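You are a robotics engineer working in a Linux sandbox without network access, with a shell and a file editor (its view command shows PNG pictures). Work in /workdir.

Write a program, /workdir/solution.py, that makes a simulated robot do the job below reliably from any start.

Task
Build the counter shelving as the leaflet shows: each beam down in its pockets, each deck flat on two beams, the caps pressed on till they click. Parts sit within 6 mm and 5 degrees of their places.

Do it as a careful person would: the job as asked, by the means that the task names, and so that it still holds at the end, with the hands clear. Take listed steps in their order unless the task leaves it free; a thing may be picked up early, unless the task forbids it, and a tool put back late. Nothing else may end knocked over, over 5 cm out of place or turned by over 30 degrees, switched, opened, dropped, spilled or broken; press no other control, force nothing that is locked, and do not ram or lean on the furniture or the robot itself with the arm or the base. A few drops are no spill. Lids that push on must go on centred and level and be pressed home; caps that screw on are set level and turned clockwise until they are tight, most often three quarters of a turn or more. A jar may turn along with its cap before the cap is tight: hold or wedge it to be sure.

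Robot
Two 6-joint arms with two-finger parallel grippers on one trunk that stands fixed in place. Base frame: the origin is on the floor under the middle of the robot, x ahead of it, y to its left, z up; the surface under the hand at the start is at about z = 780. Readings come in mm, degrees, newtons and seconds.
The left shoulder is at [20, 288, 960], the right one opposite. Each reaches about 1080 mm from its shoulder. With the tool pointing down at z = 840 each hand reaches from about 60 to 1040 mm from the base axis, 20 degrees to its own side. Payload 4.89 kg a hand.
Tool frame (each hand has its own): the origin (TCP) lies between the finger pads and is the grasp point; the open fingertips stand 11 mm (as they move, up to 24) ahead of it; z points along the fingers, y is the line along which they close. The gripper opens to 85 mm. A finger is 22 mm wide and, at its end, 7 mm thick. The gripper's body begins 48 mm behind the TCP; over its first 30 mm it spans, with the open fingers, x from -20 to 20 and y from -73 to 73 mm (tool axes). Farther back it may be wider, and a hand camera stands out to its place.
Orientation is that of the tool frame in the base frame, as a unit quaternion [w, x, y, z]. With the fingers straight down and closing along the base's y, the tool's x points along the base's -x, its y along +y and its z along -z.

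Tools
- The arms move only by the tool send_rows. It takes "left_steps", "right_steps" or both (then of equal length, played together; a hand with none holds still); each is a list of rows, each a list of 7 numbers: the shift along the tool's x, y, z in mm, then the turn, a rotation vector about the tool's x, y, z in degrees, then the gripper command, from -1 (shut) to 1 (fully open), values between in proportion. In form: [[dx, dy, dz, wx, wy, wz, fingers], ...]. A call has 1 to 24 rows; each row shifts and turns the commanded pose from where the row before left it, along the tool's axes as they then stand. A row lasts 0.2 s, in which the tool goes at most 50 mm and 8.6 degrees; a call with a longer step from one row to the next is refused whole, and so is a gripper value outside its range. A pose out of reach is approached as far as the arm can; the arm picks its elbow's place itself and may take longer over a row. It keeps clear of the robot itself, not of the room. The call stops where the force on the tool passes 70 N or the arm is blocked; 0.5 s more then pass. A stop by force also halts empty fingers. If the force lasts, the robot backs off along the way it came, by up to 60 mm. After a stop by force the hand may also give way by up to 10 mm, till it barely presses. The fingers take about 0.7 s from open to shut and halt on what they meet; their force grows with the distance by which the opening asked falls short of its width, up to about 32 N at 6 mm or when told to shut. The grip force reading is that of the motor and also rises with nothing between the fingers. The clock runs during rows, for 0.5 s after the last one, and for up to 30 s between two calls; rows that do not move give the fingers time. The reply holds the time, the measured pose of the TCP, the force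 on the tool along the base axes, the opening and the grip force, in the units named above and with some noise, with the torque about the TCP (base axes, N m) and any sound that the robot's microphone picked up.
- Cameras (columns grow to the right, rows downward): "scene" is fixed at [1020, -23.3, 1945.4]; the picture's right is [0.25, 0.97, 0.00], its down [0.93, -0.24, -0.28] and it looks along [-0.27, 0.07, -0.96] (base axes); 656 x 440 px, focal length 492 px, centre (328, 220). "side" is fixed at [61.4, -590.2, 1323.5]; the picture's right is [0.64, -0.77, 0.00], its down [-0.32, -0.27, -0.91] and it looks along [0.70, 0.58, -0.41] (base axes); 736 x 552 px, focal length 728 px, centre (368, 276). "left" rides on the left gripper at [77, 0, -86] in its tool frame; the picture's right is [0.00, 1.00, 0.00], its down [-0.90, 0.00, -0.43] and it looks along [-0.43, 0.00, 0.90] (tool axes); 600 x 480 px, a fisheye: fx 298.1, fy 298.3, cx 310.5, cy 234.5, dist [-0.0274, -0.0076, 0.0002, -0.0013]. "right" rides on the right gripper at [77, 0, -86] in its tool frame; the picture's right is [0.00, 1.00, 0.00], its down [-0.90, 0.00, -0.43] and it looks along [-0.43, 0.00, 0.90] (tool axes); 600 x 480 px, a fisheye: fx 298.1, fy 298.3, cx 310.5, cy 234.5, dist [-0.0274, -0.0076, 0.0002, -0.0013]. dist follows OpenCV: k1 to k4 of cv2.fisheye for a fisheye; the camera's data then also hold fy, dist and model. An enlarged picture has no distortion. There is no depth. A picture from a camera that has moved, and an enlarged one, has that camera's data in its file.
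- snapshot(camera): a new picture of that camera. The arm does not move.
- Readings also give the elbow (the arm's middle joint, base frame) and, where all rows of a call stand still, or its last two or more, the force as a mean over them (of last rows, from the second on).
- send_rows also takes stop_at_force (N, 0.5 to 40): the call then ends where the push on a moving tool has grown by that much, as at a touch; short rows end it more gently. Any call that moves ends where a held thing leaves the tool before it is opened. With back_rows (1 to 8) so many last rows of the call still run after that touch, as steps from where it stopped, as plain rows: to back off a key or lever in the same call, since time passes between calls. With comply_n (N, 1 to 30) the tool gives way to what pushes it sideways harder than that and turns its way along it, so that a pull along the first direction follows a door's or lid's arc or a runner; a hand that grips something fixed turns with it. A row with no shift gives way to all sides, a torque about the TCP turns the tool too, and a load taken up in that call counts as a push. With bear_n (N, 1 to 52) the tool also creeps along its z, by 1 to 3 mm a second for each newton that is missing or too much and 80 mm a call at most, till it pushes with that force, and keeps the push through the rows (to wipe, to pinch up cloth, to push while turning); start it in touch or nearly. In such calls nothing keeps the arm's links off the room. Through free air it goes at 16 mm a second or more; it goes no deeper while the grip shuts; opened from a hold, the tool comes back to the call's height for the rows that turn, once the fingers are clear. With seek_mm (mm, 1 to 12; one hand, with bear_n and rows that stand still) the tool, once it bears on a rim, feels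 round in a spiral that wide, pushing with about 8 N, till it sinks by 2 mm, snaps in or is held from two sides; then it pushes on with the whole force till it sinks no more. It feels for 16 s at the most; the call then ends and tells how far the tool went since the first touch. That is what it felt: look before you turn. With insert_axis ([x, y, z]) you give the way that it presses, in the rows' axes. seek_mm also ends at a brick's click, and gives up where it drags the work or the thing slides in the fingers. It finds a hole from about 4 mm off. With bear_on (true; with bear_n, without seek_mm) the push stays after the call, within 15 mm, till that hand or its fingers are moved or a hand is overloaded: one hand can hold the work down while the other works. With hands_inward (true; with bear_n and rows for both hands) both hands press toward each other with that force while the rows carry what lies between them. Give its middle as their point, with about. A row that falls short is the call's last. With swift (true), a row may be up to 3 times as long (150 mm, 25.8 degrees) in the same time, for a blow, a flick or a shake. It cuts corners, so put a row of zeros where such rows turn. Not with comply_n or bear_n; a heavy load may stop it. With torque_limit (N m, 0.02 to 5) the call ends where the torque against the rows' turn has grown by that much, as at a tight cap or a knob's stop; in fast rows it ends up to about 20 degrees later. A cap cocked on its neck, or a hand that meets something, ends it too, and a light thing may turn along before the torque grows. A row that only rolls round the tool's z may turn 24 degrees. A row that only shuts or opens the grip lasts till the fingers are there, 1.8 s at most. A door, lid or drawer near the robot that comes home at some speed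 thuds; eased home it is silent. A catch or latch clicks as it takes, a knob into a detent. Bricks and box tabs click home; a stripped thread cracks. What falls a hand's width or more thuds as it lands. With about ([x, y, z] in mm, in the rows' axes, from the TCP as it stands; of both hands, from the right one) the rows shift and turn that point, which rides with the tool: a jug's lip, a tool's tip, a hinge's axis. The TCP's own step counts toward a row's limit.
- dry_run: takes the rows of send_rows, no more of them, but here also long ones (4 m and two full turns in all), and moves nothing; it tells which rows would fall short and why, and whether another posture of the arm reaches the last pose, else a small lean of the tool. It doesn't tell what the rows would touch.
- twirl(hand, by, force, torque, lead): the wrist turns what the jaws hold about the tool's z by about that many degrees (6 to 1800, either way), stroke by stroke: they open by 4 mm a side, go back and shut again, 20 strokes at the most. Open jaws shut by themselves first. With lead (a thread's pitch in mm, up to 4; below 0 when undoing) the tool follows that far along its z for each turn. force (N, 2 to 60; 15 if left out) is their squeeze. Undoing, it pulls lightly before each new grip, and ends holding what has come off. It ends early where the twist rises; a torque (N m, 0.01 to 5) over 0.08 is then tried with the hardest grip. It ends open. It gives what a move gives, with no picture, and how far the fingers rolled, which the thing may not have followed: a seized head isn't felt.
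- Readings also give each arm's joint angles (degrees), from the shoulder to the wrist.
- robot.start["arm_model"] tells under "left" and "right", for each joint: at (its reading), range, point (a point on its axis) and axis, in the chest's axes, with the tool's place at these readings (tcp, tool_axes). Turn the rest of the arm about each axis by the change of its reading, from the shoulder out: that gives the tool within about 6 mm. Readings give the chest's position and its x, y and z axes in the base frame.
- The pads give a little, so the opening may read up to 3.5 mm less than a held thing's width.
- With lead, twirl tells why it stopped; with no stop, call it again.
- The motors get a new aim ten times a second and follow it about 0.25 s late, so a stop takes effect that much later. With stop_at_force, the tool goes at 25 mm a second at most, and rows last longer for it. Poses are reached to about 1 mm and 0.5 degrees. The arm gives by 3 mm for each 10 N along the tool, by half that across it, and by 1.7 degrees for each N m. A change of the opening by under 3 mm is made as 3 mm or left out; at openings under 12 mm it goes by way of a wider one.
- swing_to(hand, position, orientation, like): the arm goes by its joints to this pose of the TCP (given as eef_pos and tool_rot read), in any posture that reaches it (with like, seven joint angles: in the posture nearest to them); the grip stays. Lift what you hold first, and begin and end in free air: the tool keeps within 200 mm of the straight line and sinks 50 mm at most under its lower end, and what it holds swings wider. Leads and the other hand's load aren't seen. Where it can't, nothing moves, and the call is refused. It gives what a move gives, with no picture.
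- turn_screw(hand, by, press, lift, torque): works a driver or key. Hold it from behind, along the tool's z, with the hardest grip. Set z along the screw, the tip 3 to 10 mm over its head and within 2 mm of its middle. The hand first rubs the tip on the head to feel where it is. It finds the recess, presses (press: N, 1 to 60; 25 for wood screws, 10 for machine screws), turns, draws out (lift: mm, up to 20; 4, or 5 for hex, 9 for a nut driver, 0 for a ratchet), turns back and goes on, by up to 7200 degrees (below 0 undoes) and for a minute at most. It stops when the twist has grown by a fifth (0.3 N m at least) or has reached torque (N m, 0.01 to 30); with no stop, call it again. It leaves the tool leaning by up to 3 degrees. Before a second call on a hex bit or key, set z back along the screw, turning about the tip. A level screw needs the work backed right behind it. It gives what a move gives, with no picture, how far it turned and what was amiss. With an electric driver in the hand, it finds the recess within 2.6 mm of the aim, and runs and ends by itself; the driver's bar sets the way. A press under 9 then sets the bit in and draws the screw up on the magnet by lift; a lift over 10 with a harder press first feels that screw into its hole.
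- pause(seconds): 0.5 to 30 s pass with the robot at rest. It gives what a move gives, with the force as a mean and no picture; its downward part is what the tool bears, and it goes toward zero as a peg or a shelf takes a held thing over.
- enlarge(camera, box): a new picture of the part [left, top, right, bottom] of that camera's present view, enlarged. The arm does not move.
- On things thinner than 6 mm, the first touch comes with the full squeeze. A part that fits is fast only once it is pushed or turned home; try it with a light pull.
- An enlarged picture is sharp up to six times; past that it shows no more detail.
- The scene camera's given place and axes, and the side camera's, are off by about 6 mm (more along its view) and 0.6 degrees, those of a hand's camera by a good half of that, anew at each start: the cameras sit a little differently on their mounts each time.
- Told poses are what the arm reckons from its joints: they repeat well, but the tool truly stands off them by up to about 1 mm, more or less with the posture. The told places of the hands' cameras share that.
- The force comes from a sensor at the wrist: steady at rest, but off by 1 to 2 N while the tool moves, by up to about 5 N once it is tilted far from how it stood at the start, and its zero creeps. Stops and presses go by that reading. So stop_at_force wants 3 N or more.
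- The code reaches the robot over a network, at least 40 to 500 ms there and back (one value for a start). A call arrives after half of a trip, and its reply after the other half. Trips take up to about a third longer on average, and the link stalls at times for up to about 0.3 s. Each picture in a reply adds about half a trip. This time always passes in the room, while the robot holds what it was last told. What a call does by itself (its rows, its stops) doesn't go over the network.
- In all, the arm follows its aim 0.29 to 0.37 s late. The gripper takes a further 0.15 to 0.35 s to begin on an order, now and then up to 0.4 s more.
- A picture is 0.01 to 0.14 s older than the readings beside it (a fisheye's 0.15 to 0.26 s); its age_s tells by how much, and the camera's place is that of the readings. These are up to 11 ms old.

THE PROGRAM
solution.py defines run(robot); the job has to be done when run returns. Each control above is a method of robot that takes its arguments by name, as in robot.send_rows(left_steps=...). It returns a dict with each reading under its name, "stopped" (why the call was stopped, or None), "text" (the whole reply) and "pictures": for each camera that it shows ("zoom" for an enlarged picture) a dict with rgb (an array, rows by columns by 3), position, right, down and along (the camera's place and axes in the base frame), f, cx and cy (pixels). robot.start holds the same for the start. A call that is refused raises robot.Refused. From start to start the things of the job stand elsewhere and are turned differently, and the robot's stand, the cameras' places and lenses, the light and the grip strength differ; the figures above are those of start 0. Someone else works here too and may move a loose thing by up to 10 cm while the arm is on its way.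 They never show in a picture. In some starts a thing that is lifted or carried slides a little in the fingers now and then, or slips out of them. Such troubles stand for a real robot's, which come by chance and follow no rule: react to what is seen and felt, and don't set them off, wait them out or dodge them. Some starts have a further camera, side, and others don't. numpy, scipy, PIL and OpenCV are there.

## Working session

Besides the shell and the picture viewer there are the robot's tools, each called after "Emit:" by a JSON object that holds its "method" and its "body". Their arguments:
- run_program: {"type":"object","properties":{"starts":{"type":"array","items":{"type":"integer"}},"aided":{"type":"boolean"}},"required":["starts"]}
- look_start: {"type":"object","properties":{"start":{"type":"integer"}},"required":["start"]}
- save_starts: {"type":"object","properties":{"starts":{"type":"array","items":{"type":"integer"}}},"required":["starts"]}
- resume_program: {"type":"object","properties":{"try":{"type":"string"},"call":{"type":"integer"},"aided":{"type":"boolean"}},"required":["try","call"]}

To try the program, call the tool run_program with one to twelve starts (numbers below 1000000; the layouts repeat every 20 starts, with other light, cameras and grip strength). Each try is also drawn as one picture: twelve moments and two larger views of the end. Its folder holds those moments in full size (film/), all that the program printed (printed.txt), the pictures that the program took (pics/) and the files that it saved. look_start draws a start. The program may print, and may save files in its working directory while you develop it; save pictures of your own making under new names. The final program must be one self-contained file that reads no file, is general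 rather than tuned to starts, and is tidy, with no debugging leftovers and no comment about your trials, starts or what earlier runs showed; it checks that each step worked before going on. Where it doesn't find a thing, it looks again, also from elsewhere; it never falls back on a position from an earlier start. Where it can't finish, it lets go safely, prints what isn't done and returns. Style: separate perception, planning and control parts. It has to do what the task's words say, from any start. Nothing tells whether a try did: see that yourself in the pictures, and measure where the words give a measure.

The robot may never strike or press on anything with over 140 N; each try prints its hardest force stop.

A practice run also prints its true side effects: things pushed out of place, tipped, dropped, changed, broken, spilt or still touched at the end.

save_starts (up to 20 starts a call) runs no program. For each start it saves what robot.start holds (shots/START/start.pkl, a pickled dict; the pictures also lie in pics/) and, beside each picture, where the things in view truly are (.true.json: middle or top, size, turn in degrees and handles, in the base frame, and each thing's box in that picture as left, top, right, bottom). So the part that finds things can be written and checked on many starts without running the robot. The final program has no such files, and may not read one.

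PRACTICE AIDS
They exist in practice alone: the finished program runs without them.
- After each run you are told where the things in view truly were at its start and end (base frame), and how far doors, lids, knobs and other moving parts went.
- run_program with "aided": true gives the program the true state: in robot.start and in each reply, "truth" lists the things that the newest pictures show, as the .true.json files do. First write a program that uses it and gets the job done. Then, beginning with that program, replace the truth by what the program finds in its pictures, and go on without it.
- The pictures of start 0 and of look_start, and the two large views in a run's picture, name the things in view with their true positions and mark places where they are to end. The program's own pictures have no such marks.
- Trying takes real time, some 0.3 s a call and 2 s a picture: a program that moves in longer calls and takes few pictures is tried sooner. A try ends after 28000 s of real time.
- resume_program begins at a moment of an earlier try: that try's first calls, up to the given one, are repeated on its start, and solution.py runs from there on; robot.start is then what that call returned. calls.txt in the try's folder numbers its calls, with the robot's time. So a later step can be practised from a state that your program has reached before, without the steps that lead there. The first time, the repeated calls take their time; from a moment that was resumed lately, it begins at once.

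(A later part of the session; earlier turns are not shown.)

Emit:
{"method": "run_program", "body": {"starts": [328,329,330,331]}}

```text
start 328: the program ran to its end; ended at 2027 s after 890 calls; force stops 0; side effects: none; picture: runs/069_start328/film.png
truly, at the start (base frame, mm): shelving post middle [974.0, -42.0, 789.0], turned -122.0 degrees; shelving post middle [948.0, -150.0, 794.0], turned -113.0 degrees; shelving post middle [976.0, -242.0, 905.0], turned -6.0 degrees; shelving post middle [894.0, -352.0, 793.0], turned 101.0 degrees; shelving beam middle [780.0, -230.0, 799.0], turned -90.0 degrees; shelving beam middle [747.0, -230.0, 799.0], turned -90.0 degrees; shelving beam middle [714.0, -230.0, 799.0], turned -90.0 degrees; shelving beam middle [681.0, -230.0, 799.0], turned -90.0 degrees; shelving beam middle [648.0, -230.0, 799.0], turned -90.0 degrees; shelving beam middle [615.0, -230.0, 799.0], turned -90.0 degrees; shelving deck middle [649.0, 425.0, 806.0], turned -90.0 degrees; shelving deck middle [765.0, 425.0, 806.0], turned -90.0 degrees; shelving deck middle [981.0, 436.0, 803.0], turned 37.0 degrees; post cap middle [581.0, 315.0, 789.0], turned -111.0 degrees; post cap middle [688.0, 269.0, 797.0], turned 155.0 degrees; post cap middle [635.0, -82.0, 797.0], turned -90.0 degrees
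truly, at the end (base frame, mm): shelving post middle [618.0, -10.0, 921.0], turned 90.0 degrees; shelving post middle [619.0, 209.0, 921.0], turned -91.0 degrees; shelving post middle [698.0, -10.0, 921.0], turned 90.0 degrees; shelving post middle [699.0, 209.0, 921.0], turned 90.0 degrees; shelving beam middle [699.0, 100.0, 1019.0], turned 90.0 degrees; shelving beam middle [618.0, 100.0, 944.0], turned -90.0 degrees; shelving beam middle [619.0, 100.0, 869.0], turned 90.0 degrees; shelving beam middle [699.0, 99.0, 944.0], turned -90.0 degrees; shelving beam middle [699.0, 99.0, 869.0], turned -90.0 degrees; shelving beam middle [619.0, 100.0, 1019.0], turned -90.0 degrees; shelving deck middle [660.0, 99.0, 967.0], turned -90.0 degrees; shelving deck middle [659.0, 99.0, 892.0], turned -90.0 degrees; shelving deck middle [660.0, 100.0, 1042.0], turned 89.0 degrees; post cap middle [618.0, -9.0, 1043.0], turned -90.0 degrees; post cap middle [619.0, 209.0, 1043.0], turned -91.0 degrees; post cap middle [699.0, 209.0, 1043.0], turned -90.0 degrees
The shelving is built.

start 329: the program ran to its end; ended at 1695 s after 725 calls; force stops 0; side effects: none; picture: runs/069_start329/film.png
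truly, at the start (base frame, mm): shelving post middle [712.0, -173.0, 829.0], turned -115.0 degrees; shelving post middle [816.0, -257.0, 826.0], turned 75.0 degrees; shelving post middle [981.0, -4.0, 789.0], turned 31.0 degrees; shelving post middle [773.0, -262.0, 821.0], turned -153.0 degrees; shelving beam middle [780.0, -280.0, 799.0], turned -90.0 degrees; shelving beam middle [747.0, -280.0, 799.0], turned -90.0 degrees; shelving beam middle [714.0, -280.0, 799.0], turned -90.0 degrees; shelving beam middle [681.0, -280.0, 799.0], turned -90.0 degrees; shelving beam middle [811.0, -283.0, 799.0], turned 88.0 degrees; shelving beam middle [615.0, -280.0, 799.0], turned -90.0 degrees; shelving deck middle [649.0, 375.0, 806.0], turned -90.0 degrees; shelving deck middle [765.0, 375.0, 806.0], turned -90.0 degrees; shelving deck middle [900.0, 390.0, 806.0], turned 108.0 degrees; post cap middle [580.0, 255.0, 793.0], turned 118.0 degrees; post cap middle [637.0, 251.0, 797.0], turned -44.0 degrees; post cap middle [635.0, -130.0, 797.0], turned -91.0 degrees
truly, at the end (base frame, mm): shelving post middle [698.0, -61.0, 921.0], turned 90.0 degrees; shelving post middle [699.0, 159.0, 921.0], turned -90.0 degrees; shelving post middle [618.0, -60.0, 921.0], turned 90.0 degrees; shelving post middle [619.0, 159.0, 921.0], turned 89.0 degrees; shelving beam middle [699.0, 49.0, 1019.0], turned 90.0 degrees; shelving beam middle [618.0, 48.0, 944.0], turned -90.0 degrees; shelving beam middle [618.0, 49.0, 869.0], turned -90.0 degrees; shelving beam middle [698.0, 49.0, 944.0], turned -90.0 degrees; shelving beam middle [698.0, 50.0, 869.0], turned 90.0 degrees; shelving beam middle [618.0, 51.0, 1019.0], turned -90.0 degrees; shelving deck middle [659.0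, 50.0, 1042.0], turned -91.0 degrees; shelving deck middle [659.0, 50.0, 967.0], turned -91.0 degrees; shelving deck middle [659.0, 50.0, 892.0], turned 90.0 degrees; post cap middle [618.0, -59.0, 1043.0], turned 90.0 degrees; post cap middle [699.0, 159.0, 1043.0], turned -90.0 degrees; post cap middle [619.0, 159.0, 1043.0], turned -91.0 degrees
The shelving is built.

start 330: the program ran to its end; ended at 2298 s after 1003 calls; force stops 0; side effects: none; picture: runs/069_start330/film.png
truly, at the start (base frame, mm): shelving post middle [797.0, -368.0, 822.0], turned 25.0 degrees; shelving post middle [986.0, -267.0, 789.0], turned -116.0 degrees; shelving post middle [970.0, -479.0, 792.0], turned -159.0 degrees; shelving post middle [927.0, -105.0, 805.0], turned -53.0 degrees; shelving beam middle [781.0, -380.0, 799.0], turned -90.0 degrees; shelving beam middle [748.0, -380.0, 799.0], turned -90.0 degrees; shelving beam middle [714.0, -380.0, 799.0], turned -90.0 degrees; shelving beam middle [681.0, -380.0, 799.0], turned -90.0 degrees; shelving beam middle [648.0, -380.0, 799.0], turned -90.0 degrees; shelving beam middle [615.0, -380.0, 799.0], turned -90.0 degrees; shelving deck middle [653.0, 336.0, 806.0], turned -104.0 degrees; shelving deck middle [786.0, 344.0, 803.0], turned 91.0 degrees; shelving deck middle [913.0, 319.0, 806.0], turned 88.0 degrees; post cap middle [788.0, 211.0, 797.0], turned -42.0 degrees; post cap middle [574.0, 139.0, 790.0], turned -64.0 degrees; post cap middle [635.0, -232.0, 797.0], turned -90.0 degrees
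truly, at the end (base frame, mm): shelving post middle [699.0, -160.0, 921.0], turned -90.0 degrees; shelving post middle [619.0, 60.0, 921.0], turned 90.0 degrees; shelving post middle [699.0, 60.0, 921.0], turned 90.0 degrees; shelving post middle [619.0, -159.0, 921.0], turned -90.0 degrees; shelving beam middle [699.0, -49.0, 869.0], turned 90.0 degrees; shelving beam middle [699.0, -49.0, 1019.0], turned -90.0 degrees; shelving beam middle [619.0, -50.0, 944.0], turned -90.0 degrees; shelving beam middle [619.0, -51.0, 869.0], turned 90.0 degrees; shelving beam middle [699.0, -50.0, 944.0], turned -90.0 degrees; shelving beam middle [618.0, -49.0, 1019.0], turned -90.0 degrees; shelving deck middle [660.0, -49.0, 1042.0], turned -90.0 degrees; shelving deck middle [660.0, -50.0, 892.0], turned 90.0 degrees; shelving deck middle [659.0, -50.0, 967.0], turned 90.0 degrees; post cap middle [699.0, 60.0, 1043.0], turned -89.0 degrees; post cap middle [618.0, -159.0, 1043.0], turned 90.0 degrees; post cap middle [619.0, 60.0, 1043.0], turned -90.0 degrees
The shelving is built.

start 331: the program ran to its end; ended at 1522 s after 743 calls; force stops 0; side effects: none; picture: runs/069_start331/film.png
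truly, at the start (base frame, mm): shelving post middle [735.0, -232.0, 821.0], turned 93.0 degrees; shelving post middle [998.0, -196.0, 787.0], turned 19.0 degrees; shelving post middle [951.0, -247.0, 905.0], turned 103.0 degrees; shelving post middle [925.0, -377.0, 795.0], turned -96.0 degrees; shelving beam middle [768.0, -277.0, 798.0], turned -90.0 degrees; shelving beam middle [747.0, -279.0, 799.0], turned -90.0 degrees; shelving beam middle [714.0, -279.0, 799.0], turned -90.0 degrees; shelving beam middle [681.0, -280.0, 799.0], turned -90.0 degrees; shelving beam middle [648.0, -280.0, 799.0], turned -90.0 degrees; shelving beam middle [571.0, -273.0, 786.0], turned -81.0 degrees; shelving deck middle [649.0, 375.0, 806.0], turned -90.0 degrees; shelving deck middle [759.0, 376.0, 806.0], turned -89.0 degrees; shelving deck middle [947.0, 408.0, 803.0], turned -151.0 degrees; post cap middle [621.0, 249.0, 797.0], turned -87.0 degrees; post cap middle [685.0, 249.0, 797.0], turned 15.0 degrees; post cap middle [636.0, -132.0, 797.0], turned -90.0 degrees
truly, at the end (base frame, mm): shelving post middle [695.0, -61.0, 921.0], turned -91.0 degrees; shelving post middle [615.0, -60.0, 921.0], turned 89.0 degrees; shelving post middle [697.0, 159.0, 921.0], turned 90.0 degrees; shelving post middle [617.0, 160.0, 921.0], turned 89.0 degrees; shelving beam middle [616.0, 50.0, 1019.0], turned 90.0 degrees; shelving beam middle [696.0, 49.0, 1019.0], turned 89.0 degrees; shelving beam middle [616.0, 50.0, 869.0], turned 90.0 degrees; shelving beam middle [616.0, 50.0, 944.0], turned -90.0 degrees; shelving beam middle [697.0, 50.0, 944.0], turned -91.0 degrees; shelving beam middle [696.0, 49.0, 869.0], turned 89.0 degrees; shelving deck middle [656.0,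 49.0, 1042.0], turned -91.0 degrees; shelving deck middle [656.0, 49.0, 967.0], turned -90.0 degrees; shelving deck middle [656.0, 49.0, 892.0], turned -91.0 degrees; post cap middle [617.0, 160.0, 1043.0], turned -90.0 degrees; post cap middle [697.0, 158.0, 1043.0], turned 89.0 degrees; post cap middle [615.0, -61.0, 1043.0], turned -91.0 degrees
The shelving is built.
```

```bash
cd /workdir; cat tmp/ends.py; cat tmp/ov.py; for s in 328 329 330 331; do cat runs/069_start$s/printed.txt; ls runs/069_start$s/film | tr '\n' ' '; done
```

```text
import sys,glob,cv2,numpy as np
ims=[]
for r in sys.argv[1:]:
    fs=sorted(glob.glob(f'/workdir/runs/{r}/film/*'))
    a=cv2.imread([f for f in fs if '/00_' in f][0]); b=cv2.imread([f for f in fs if '/11_' in f][0])
    f=b.astype(float)+1; red=(np.log(f[...,2]/f[...,1])>0.35)&(np.log(f[...,2]/f[...,0])>0.7)&(f[...,2]>90)&(np.abs(a.astype(int)-b).sum(2)>60)
    ys,xs=np.nonzero(red); cx,cy=(int(np.median(xs)),int(np.median(ys))) if len(xs) else (b.shape[1]//2,b.shape[0]//2)
    p=cv2.copyMakeBorder(b,120,120,120,120,0)[cy:cy+240,cx:cx+240]; p=cv2.resize(p,(480,480),interpolation=cv2.INTER_CUBIC); cv2.putText(p,r,(5,15),0,0.5,(0,255,255),1); ims.append(p)
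while len(ims)%3: ims.append(ims[0]*0)
cv2.imwrite('/workdir/tmp/m.png',np.vstack([np.hstack(ims[i:i+3]) for i in range(0,len(ims),3)]))
import sys,glob,cv2,numpy as np
ims=[]
for r in sys.argv[1:]:
    fs=sorted(glob.glob(f'/workdir/runs/{r}/film/*'))
    a=cv2.imread([f for f in fs if '/00_' in f][0],0); b=cv2.imread([f for f in fs if '/11_' in f][0],0)
    im=np.dstack([b,b,a]); im=cv2.resize(im,(640,int(640*im.shape[0]/im.shape[1]))); cv2.putText(im,r,(5,15),0,0.5,(0,255,255),1); ims.append(im)
H=max(i.shape[0] for i in ims); ims=[cv2.copyMakeBorder(i,0,H-i.shape[0],0,0,0) for i in ims]
while len(ims)%3: ims.append(ims[0]*0)
cv2.imwrite('/workdir/tmp/m.png',np.vstack([np.hstack(ims[i:i+3]) for i in range(0,len(ims),3)]))
The shelving is built.
00_0s.png 01_40s.png 02_132s.png 03_214s.png 04_323s.png 05_449s.png 06_709s.png 07_979s.png 08_1208s.png 09_1416s.png 10_1759s.png 11_2027s.png The shelving is built.
00_0s.png 01_43s.png 02_118s.png 03_173s.png 04_244s.png 05_343s.png 06_566s.png 07_780s.png 08_1051s.png 09_1235s.png 10_1451s.png 11_1695s.png The shelving is built.
00_0s.png 01_40s.png 02_130s.png 03_192s.png 04_313s.png 05_541s.png 06_758s.png 07_1161s.png 08_1365s.png 09_1594s.png 10_1971s.png 11_2298s.png The shelving is built.
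00_0s.png 01_39s.png 02_110s.png 03_160s.png 04_232s.png 05_360s.png 06_470s.png 07_655s.png 08_897s.png 09_1118s.png 10_1311s.png 11_1522s.png 
```

```bash
cd /workdir; R="069_start328 069_start329 069_start330 069_start331"; python3 tmp/ends.py $R && cp tmp/m.png tmp/m1.png; python3 tmp/ov.py $R && cp tmp/m.png tmp/m2.png; cmp solution.py tmp/solution_068.py && echo unchanged
```

```text
unchanged
```

View /workdir/tmp/m1.png

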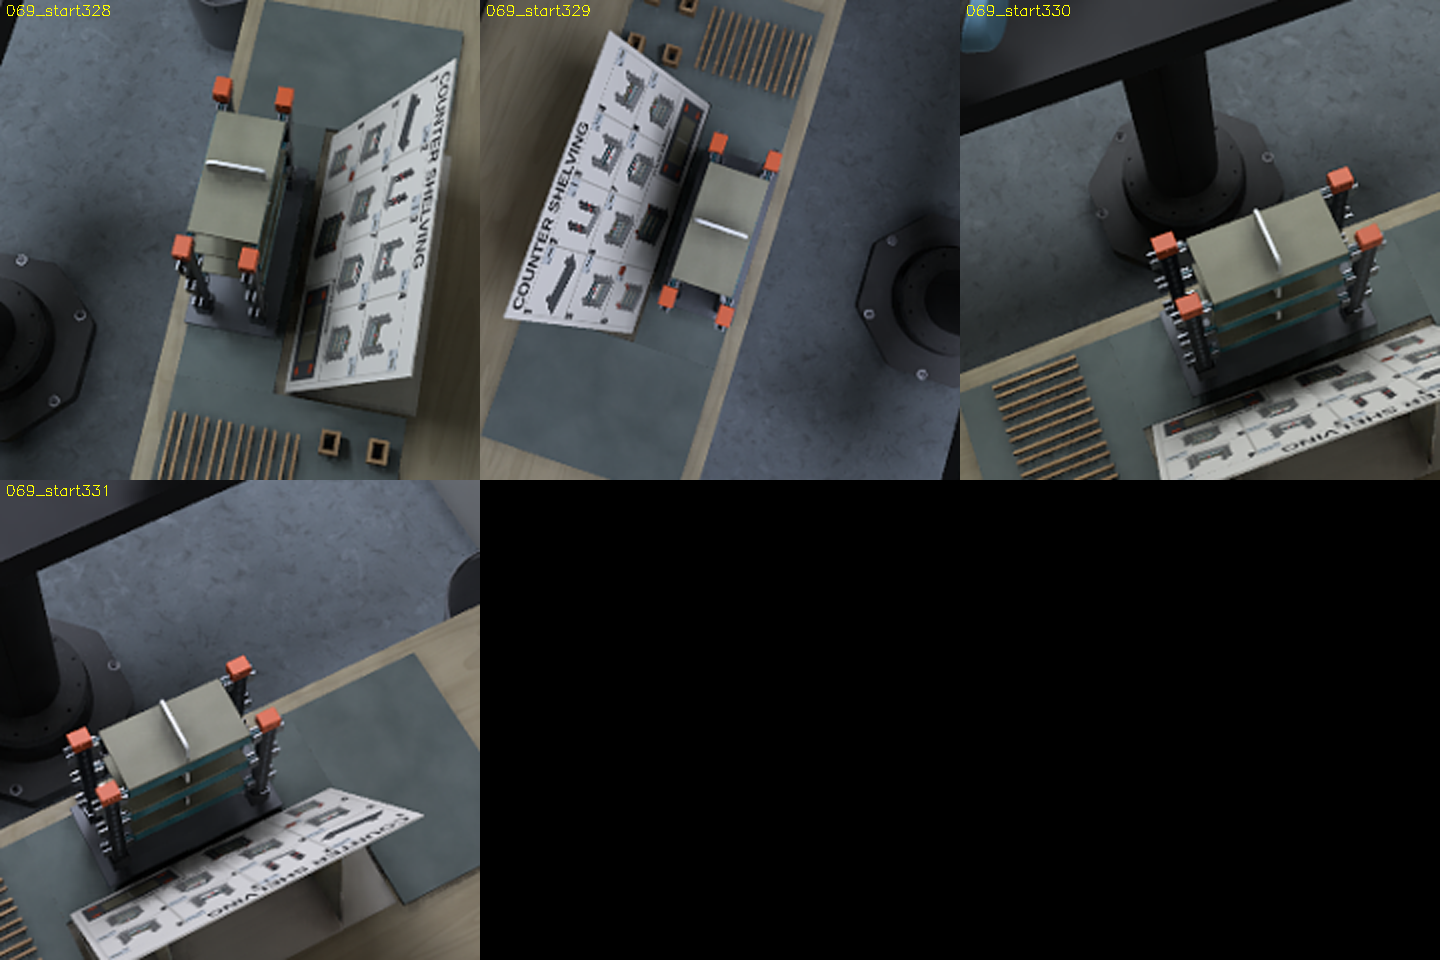

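View /workdir/tmp/m2.png

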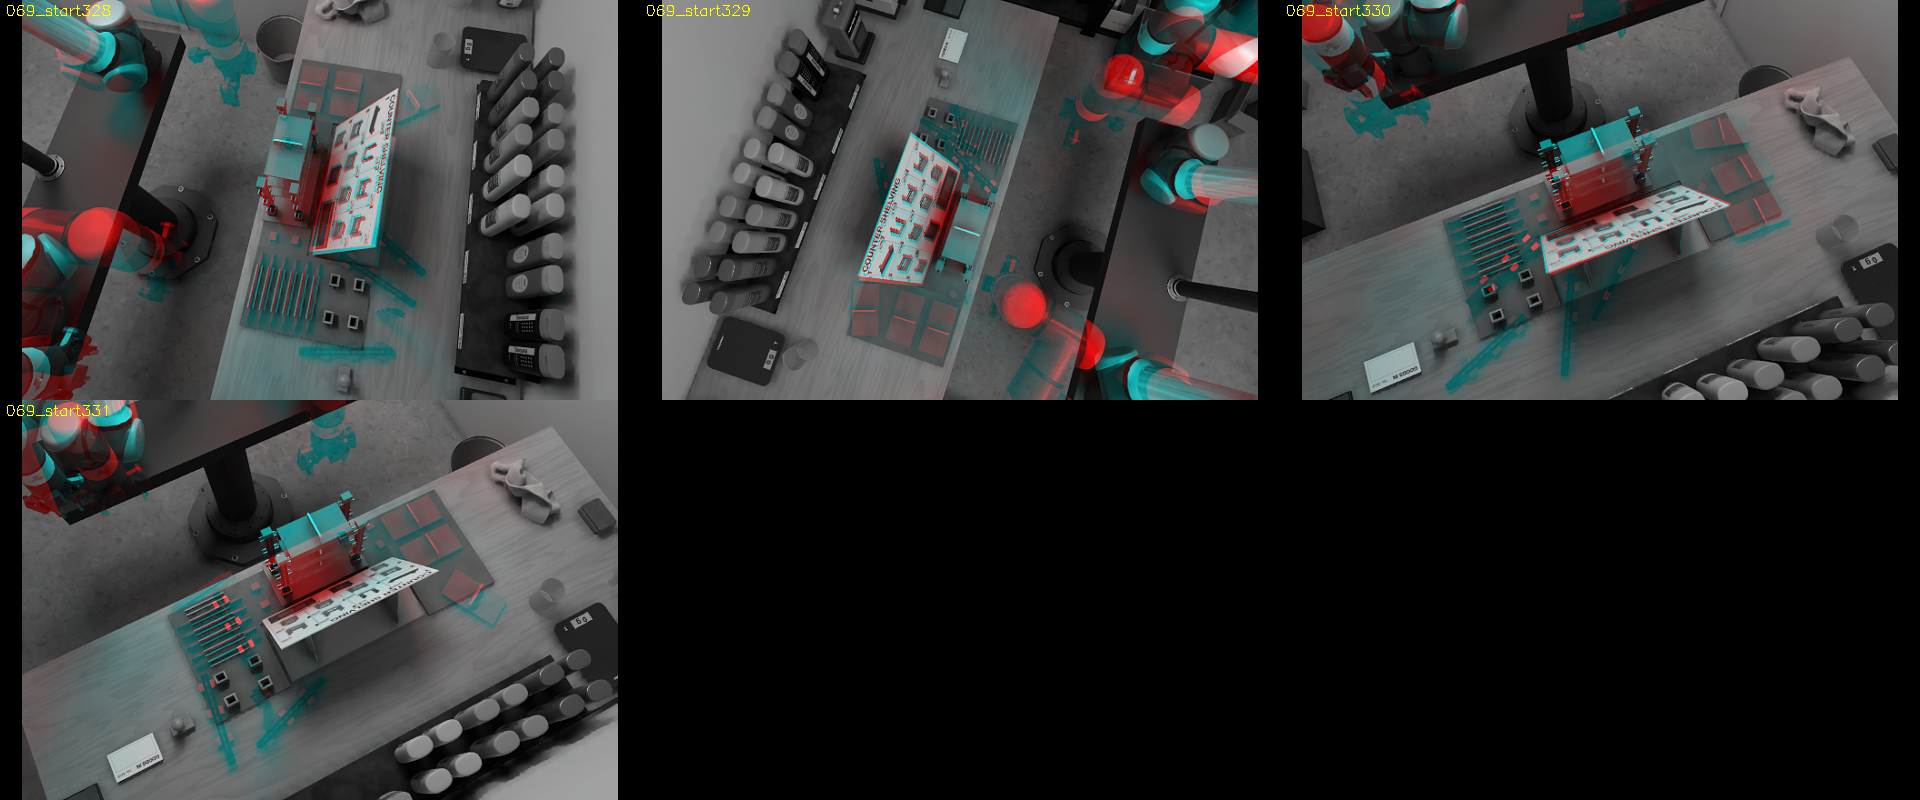

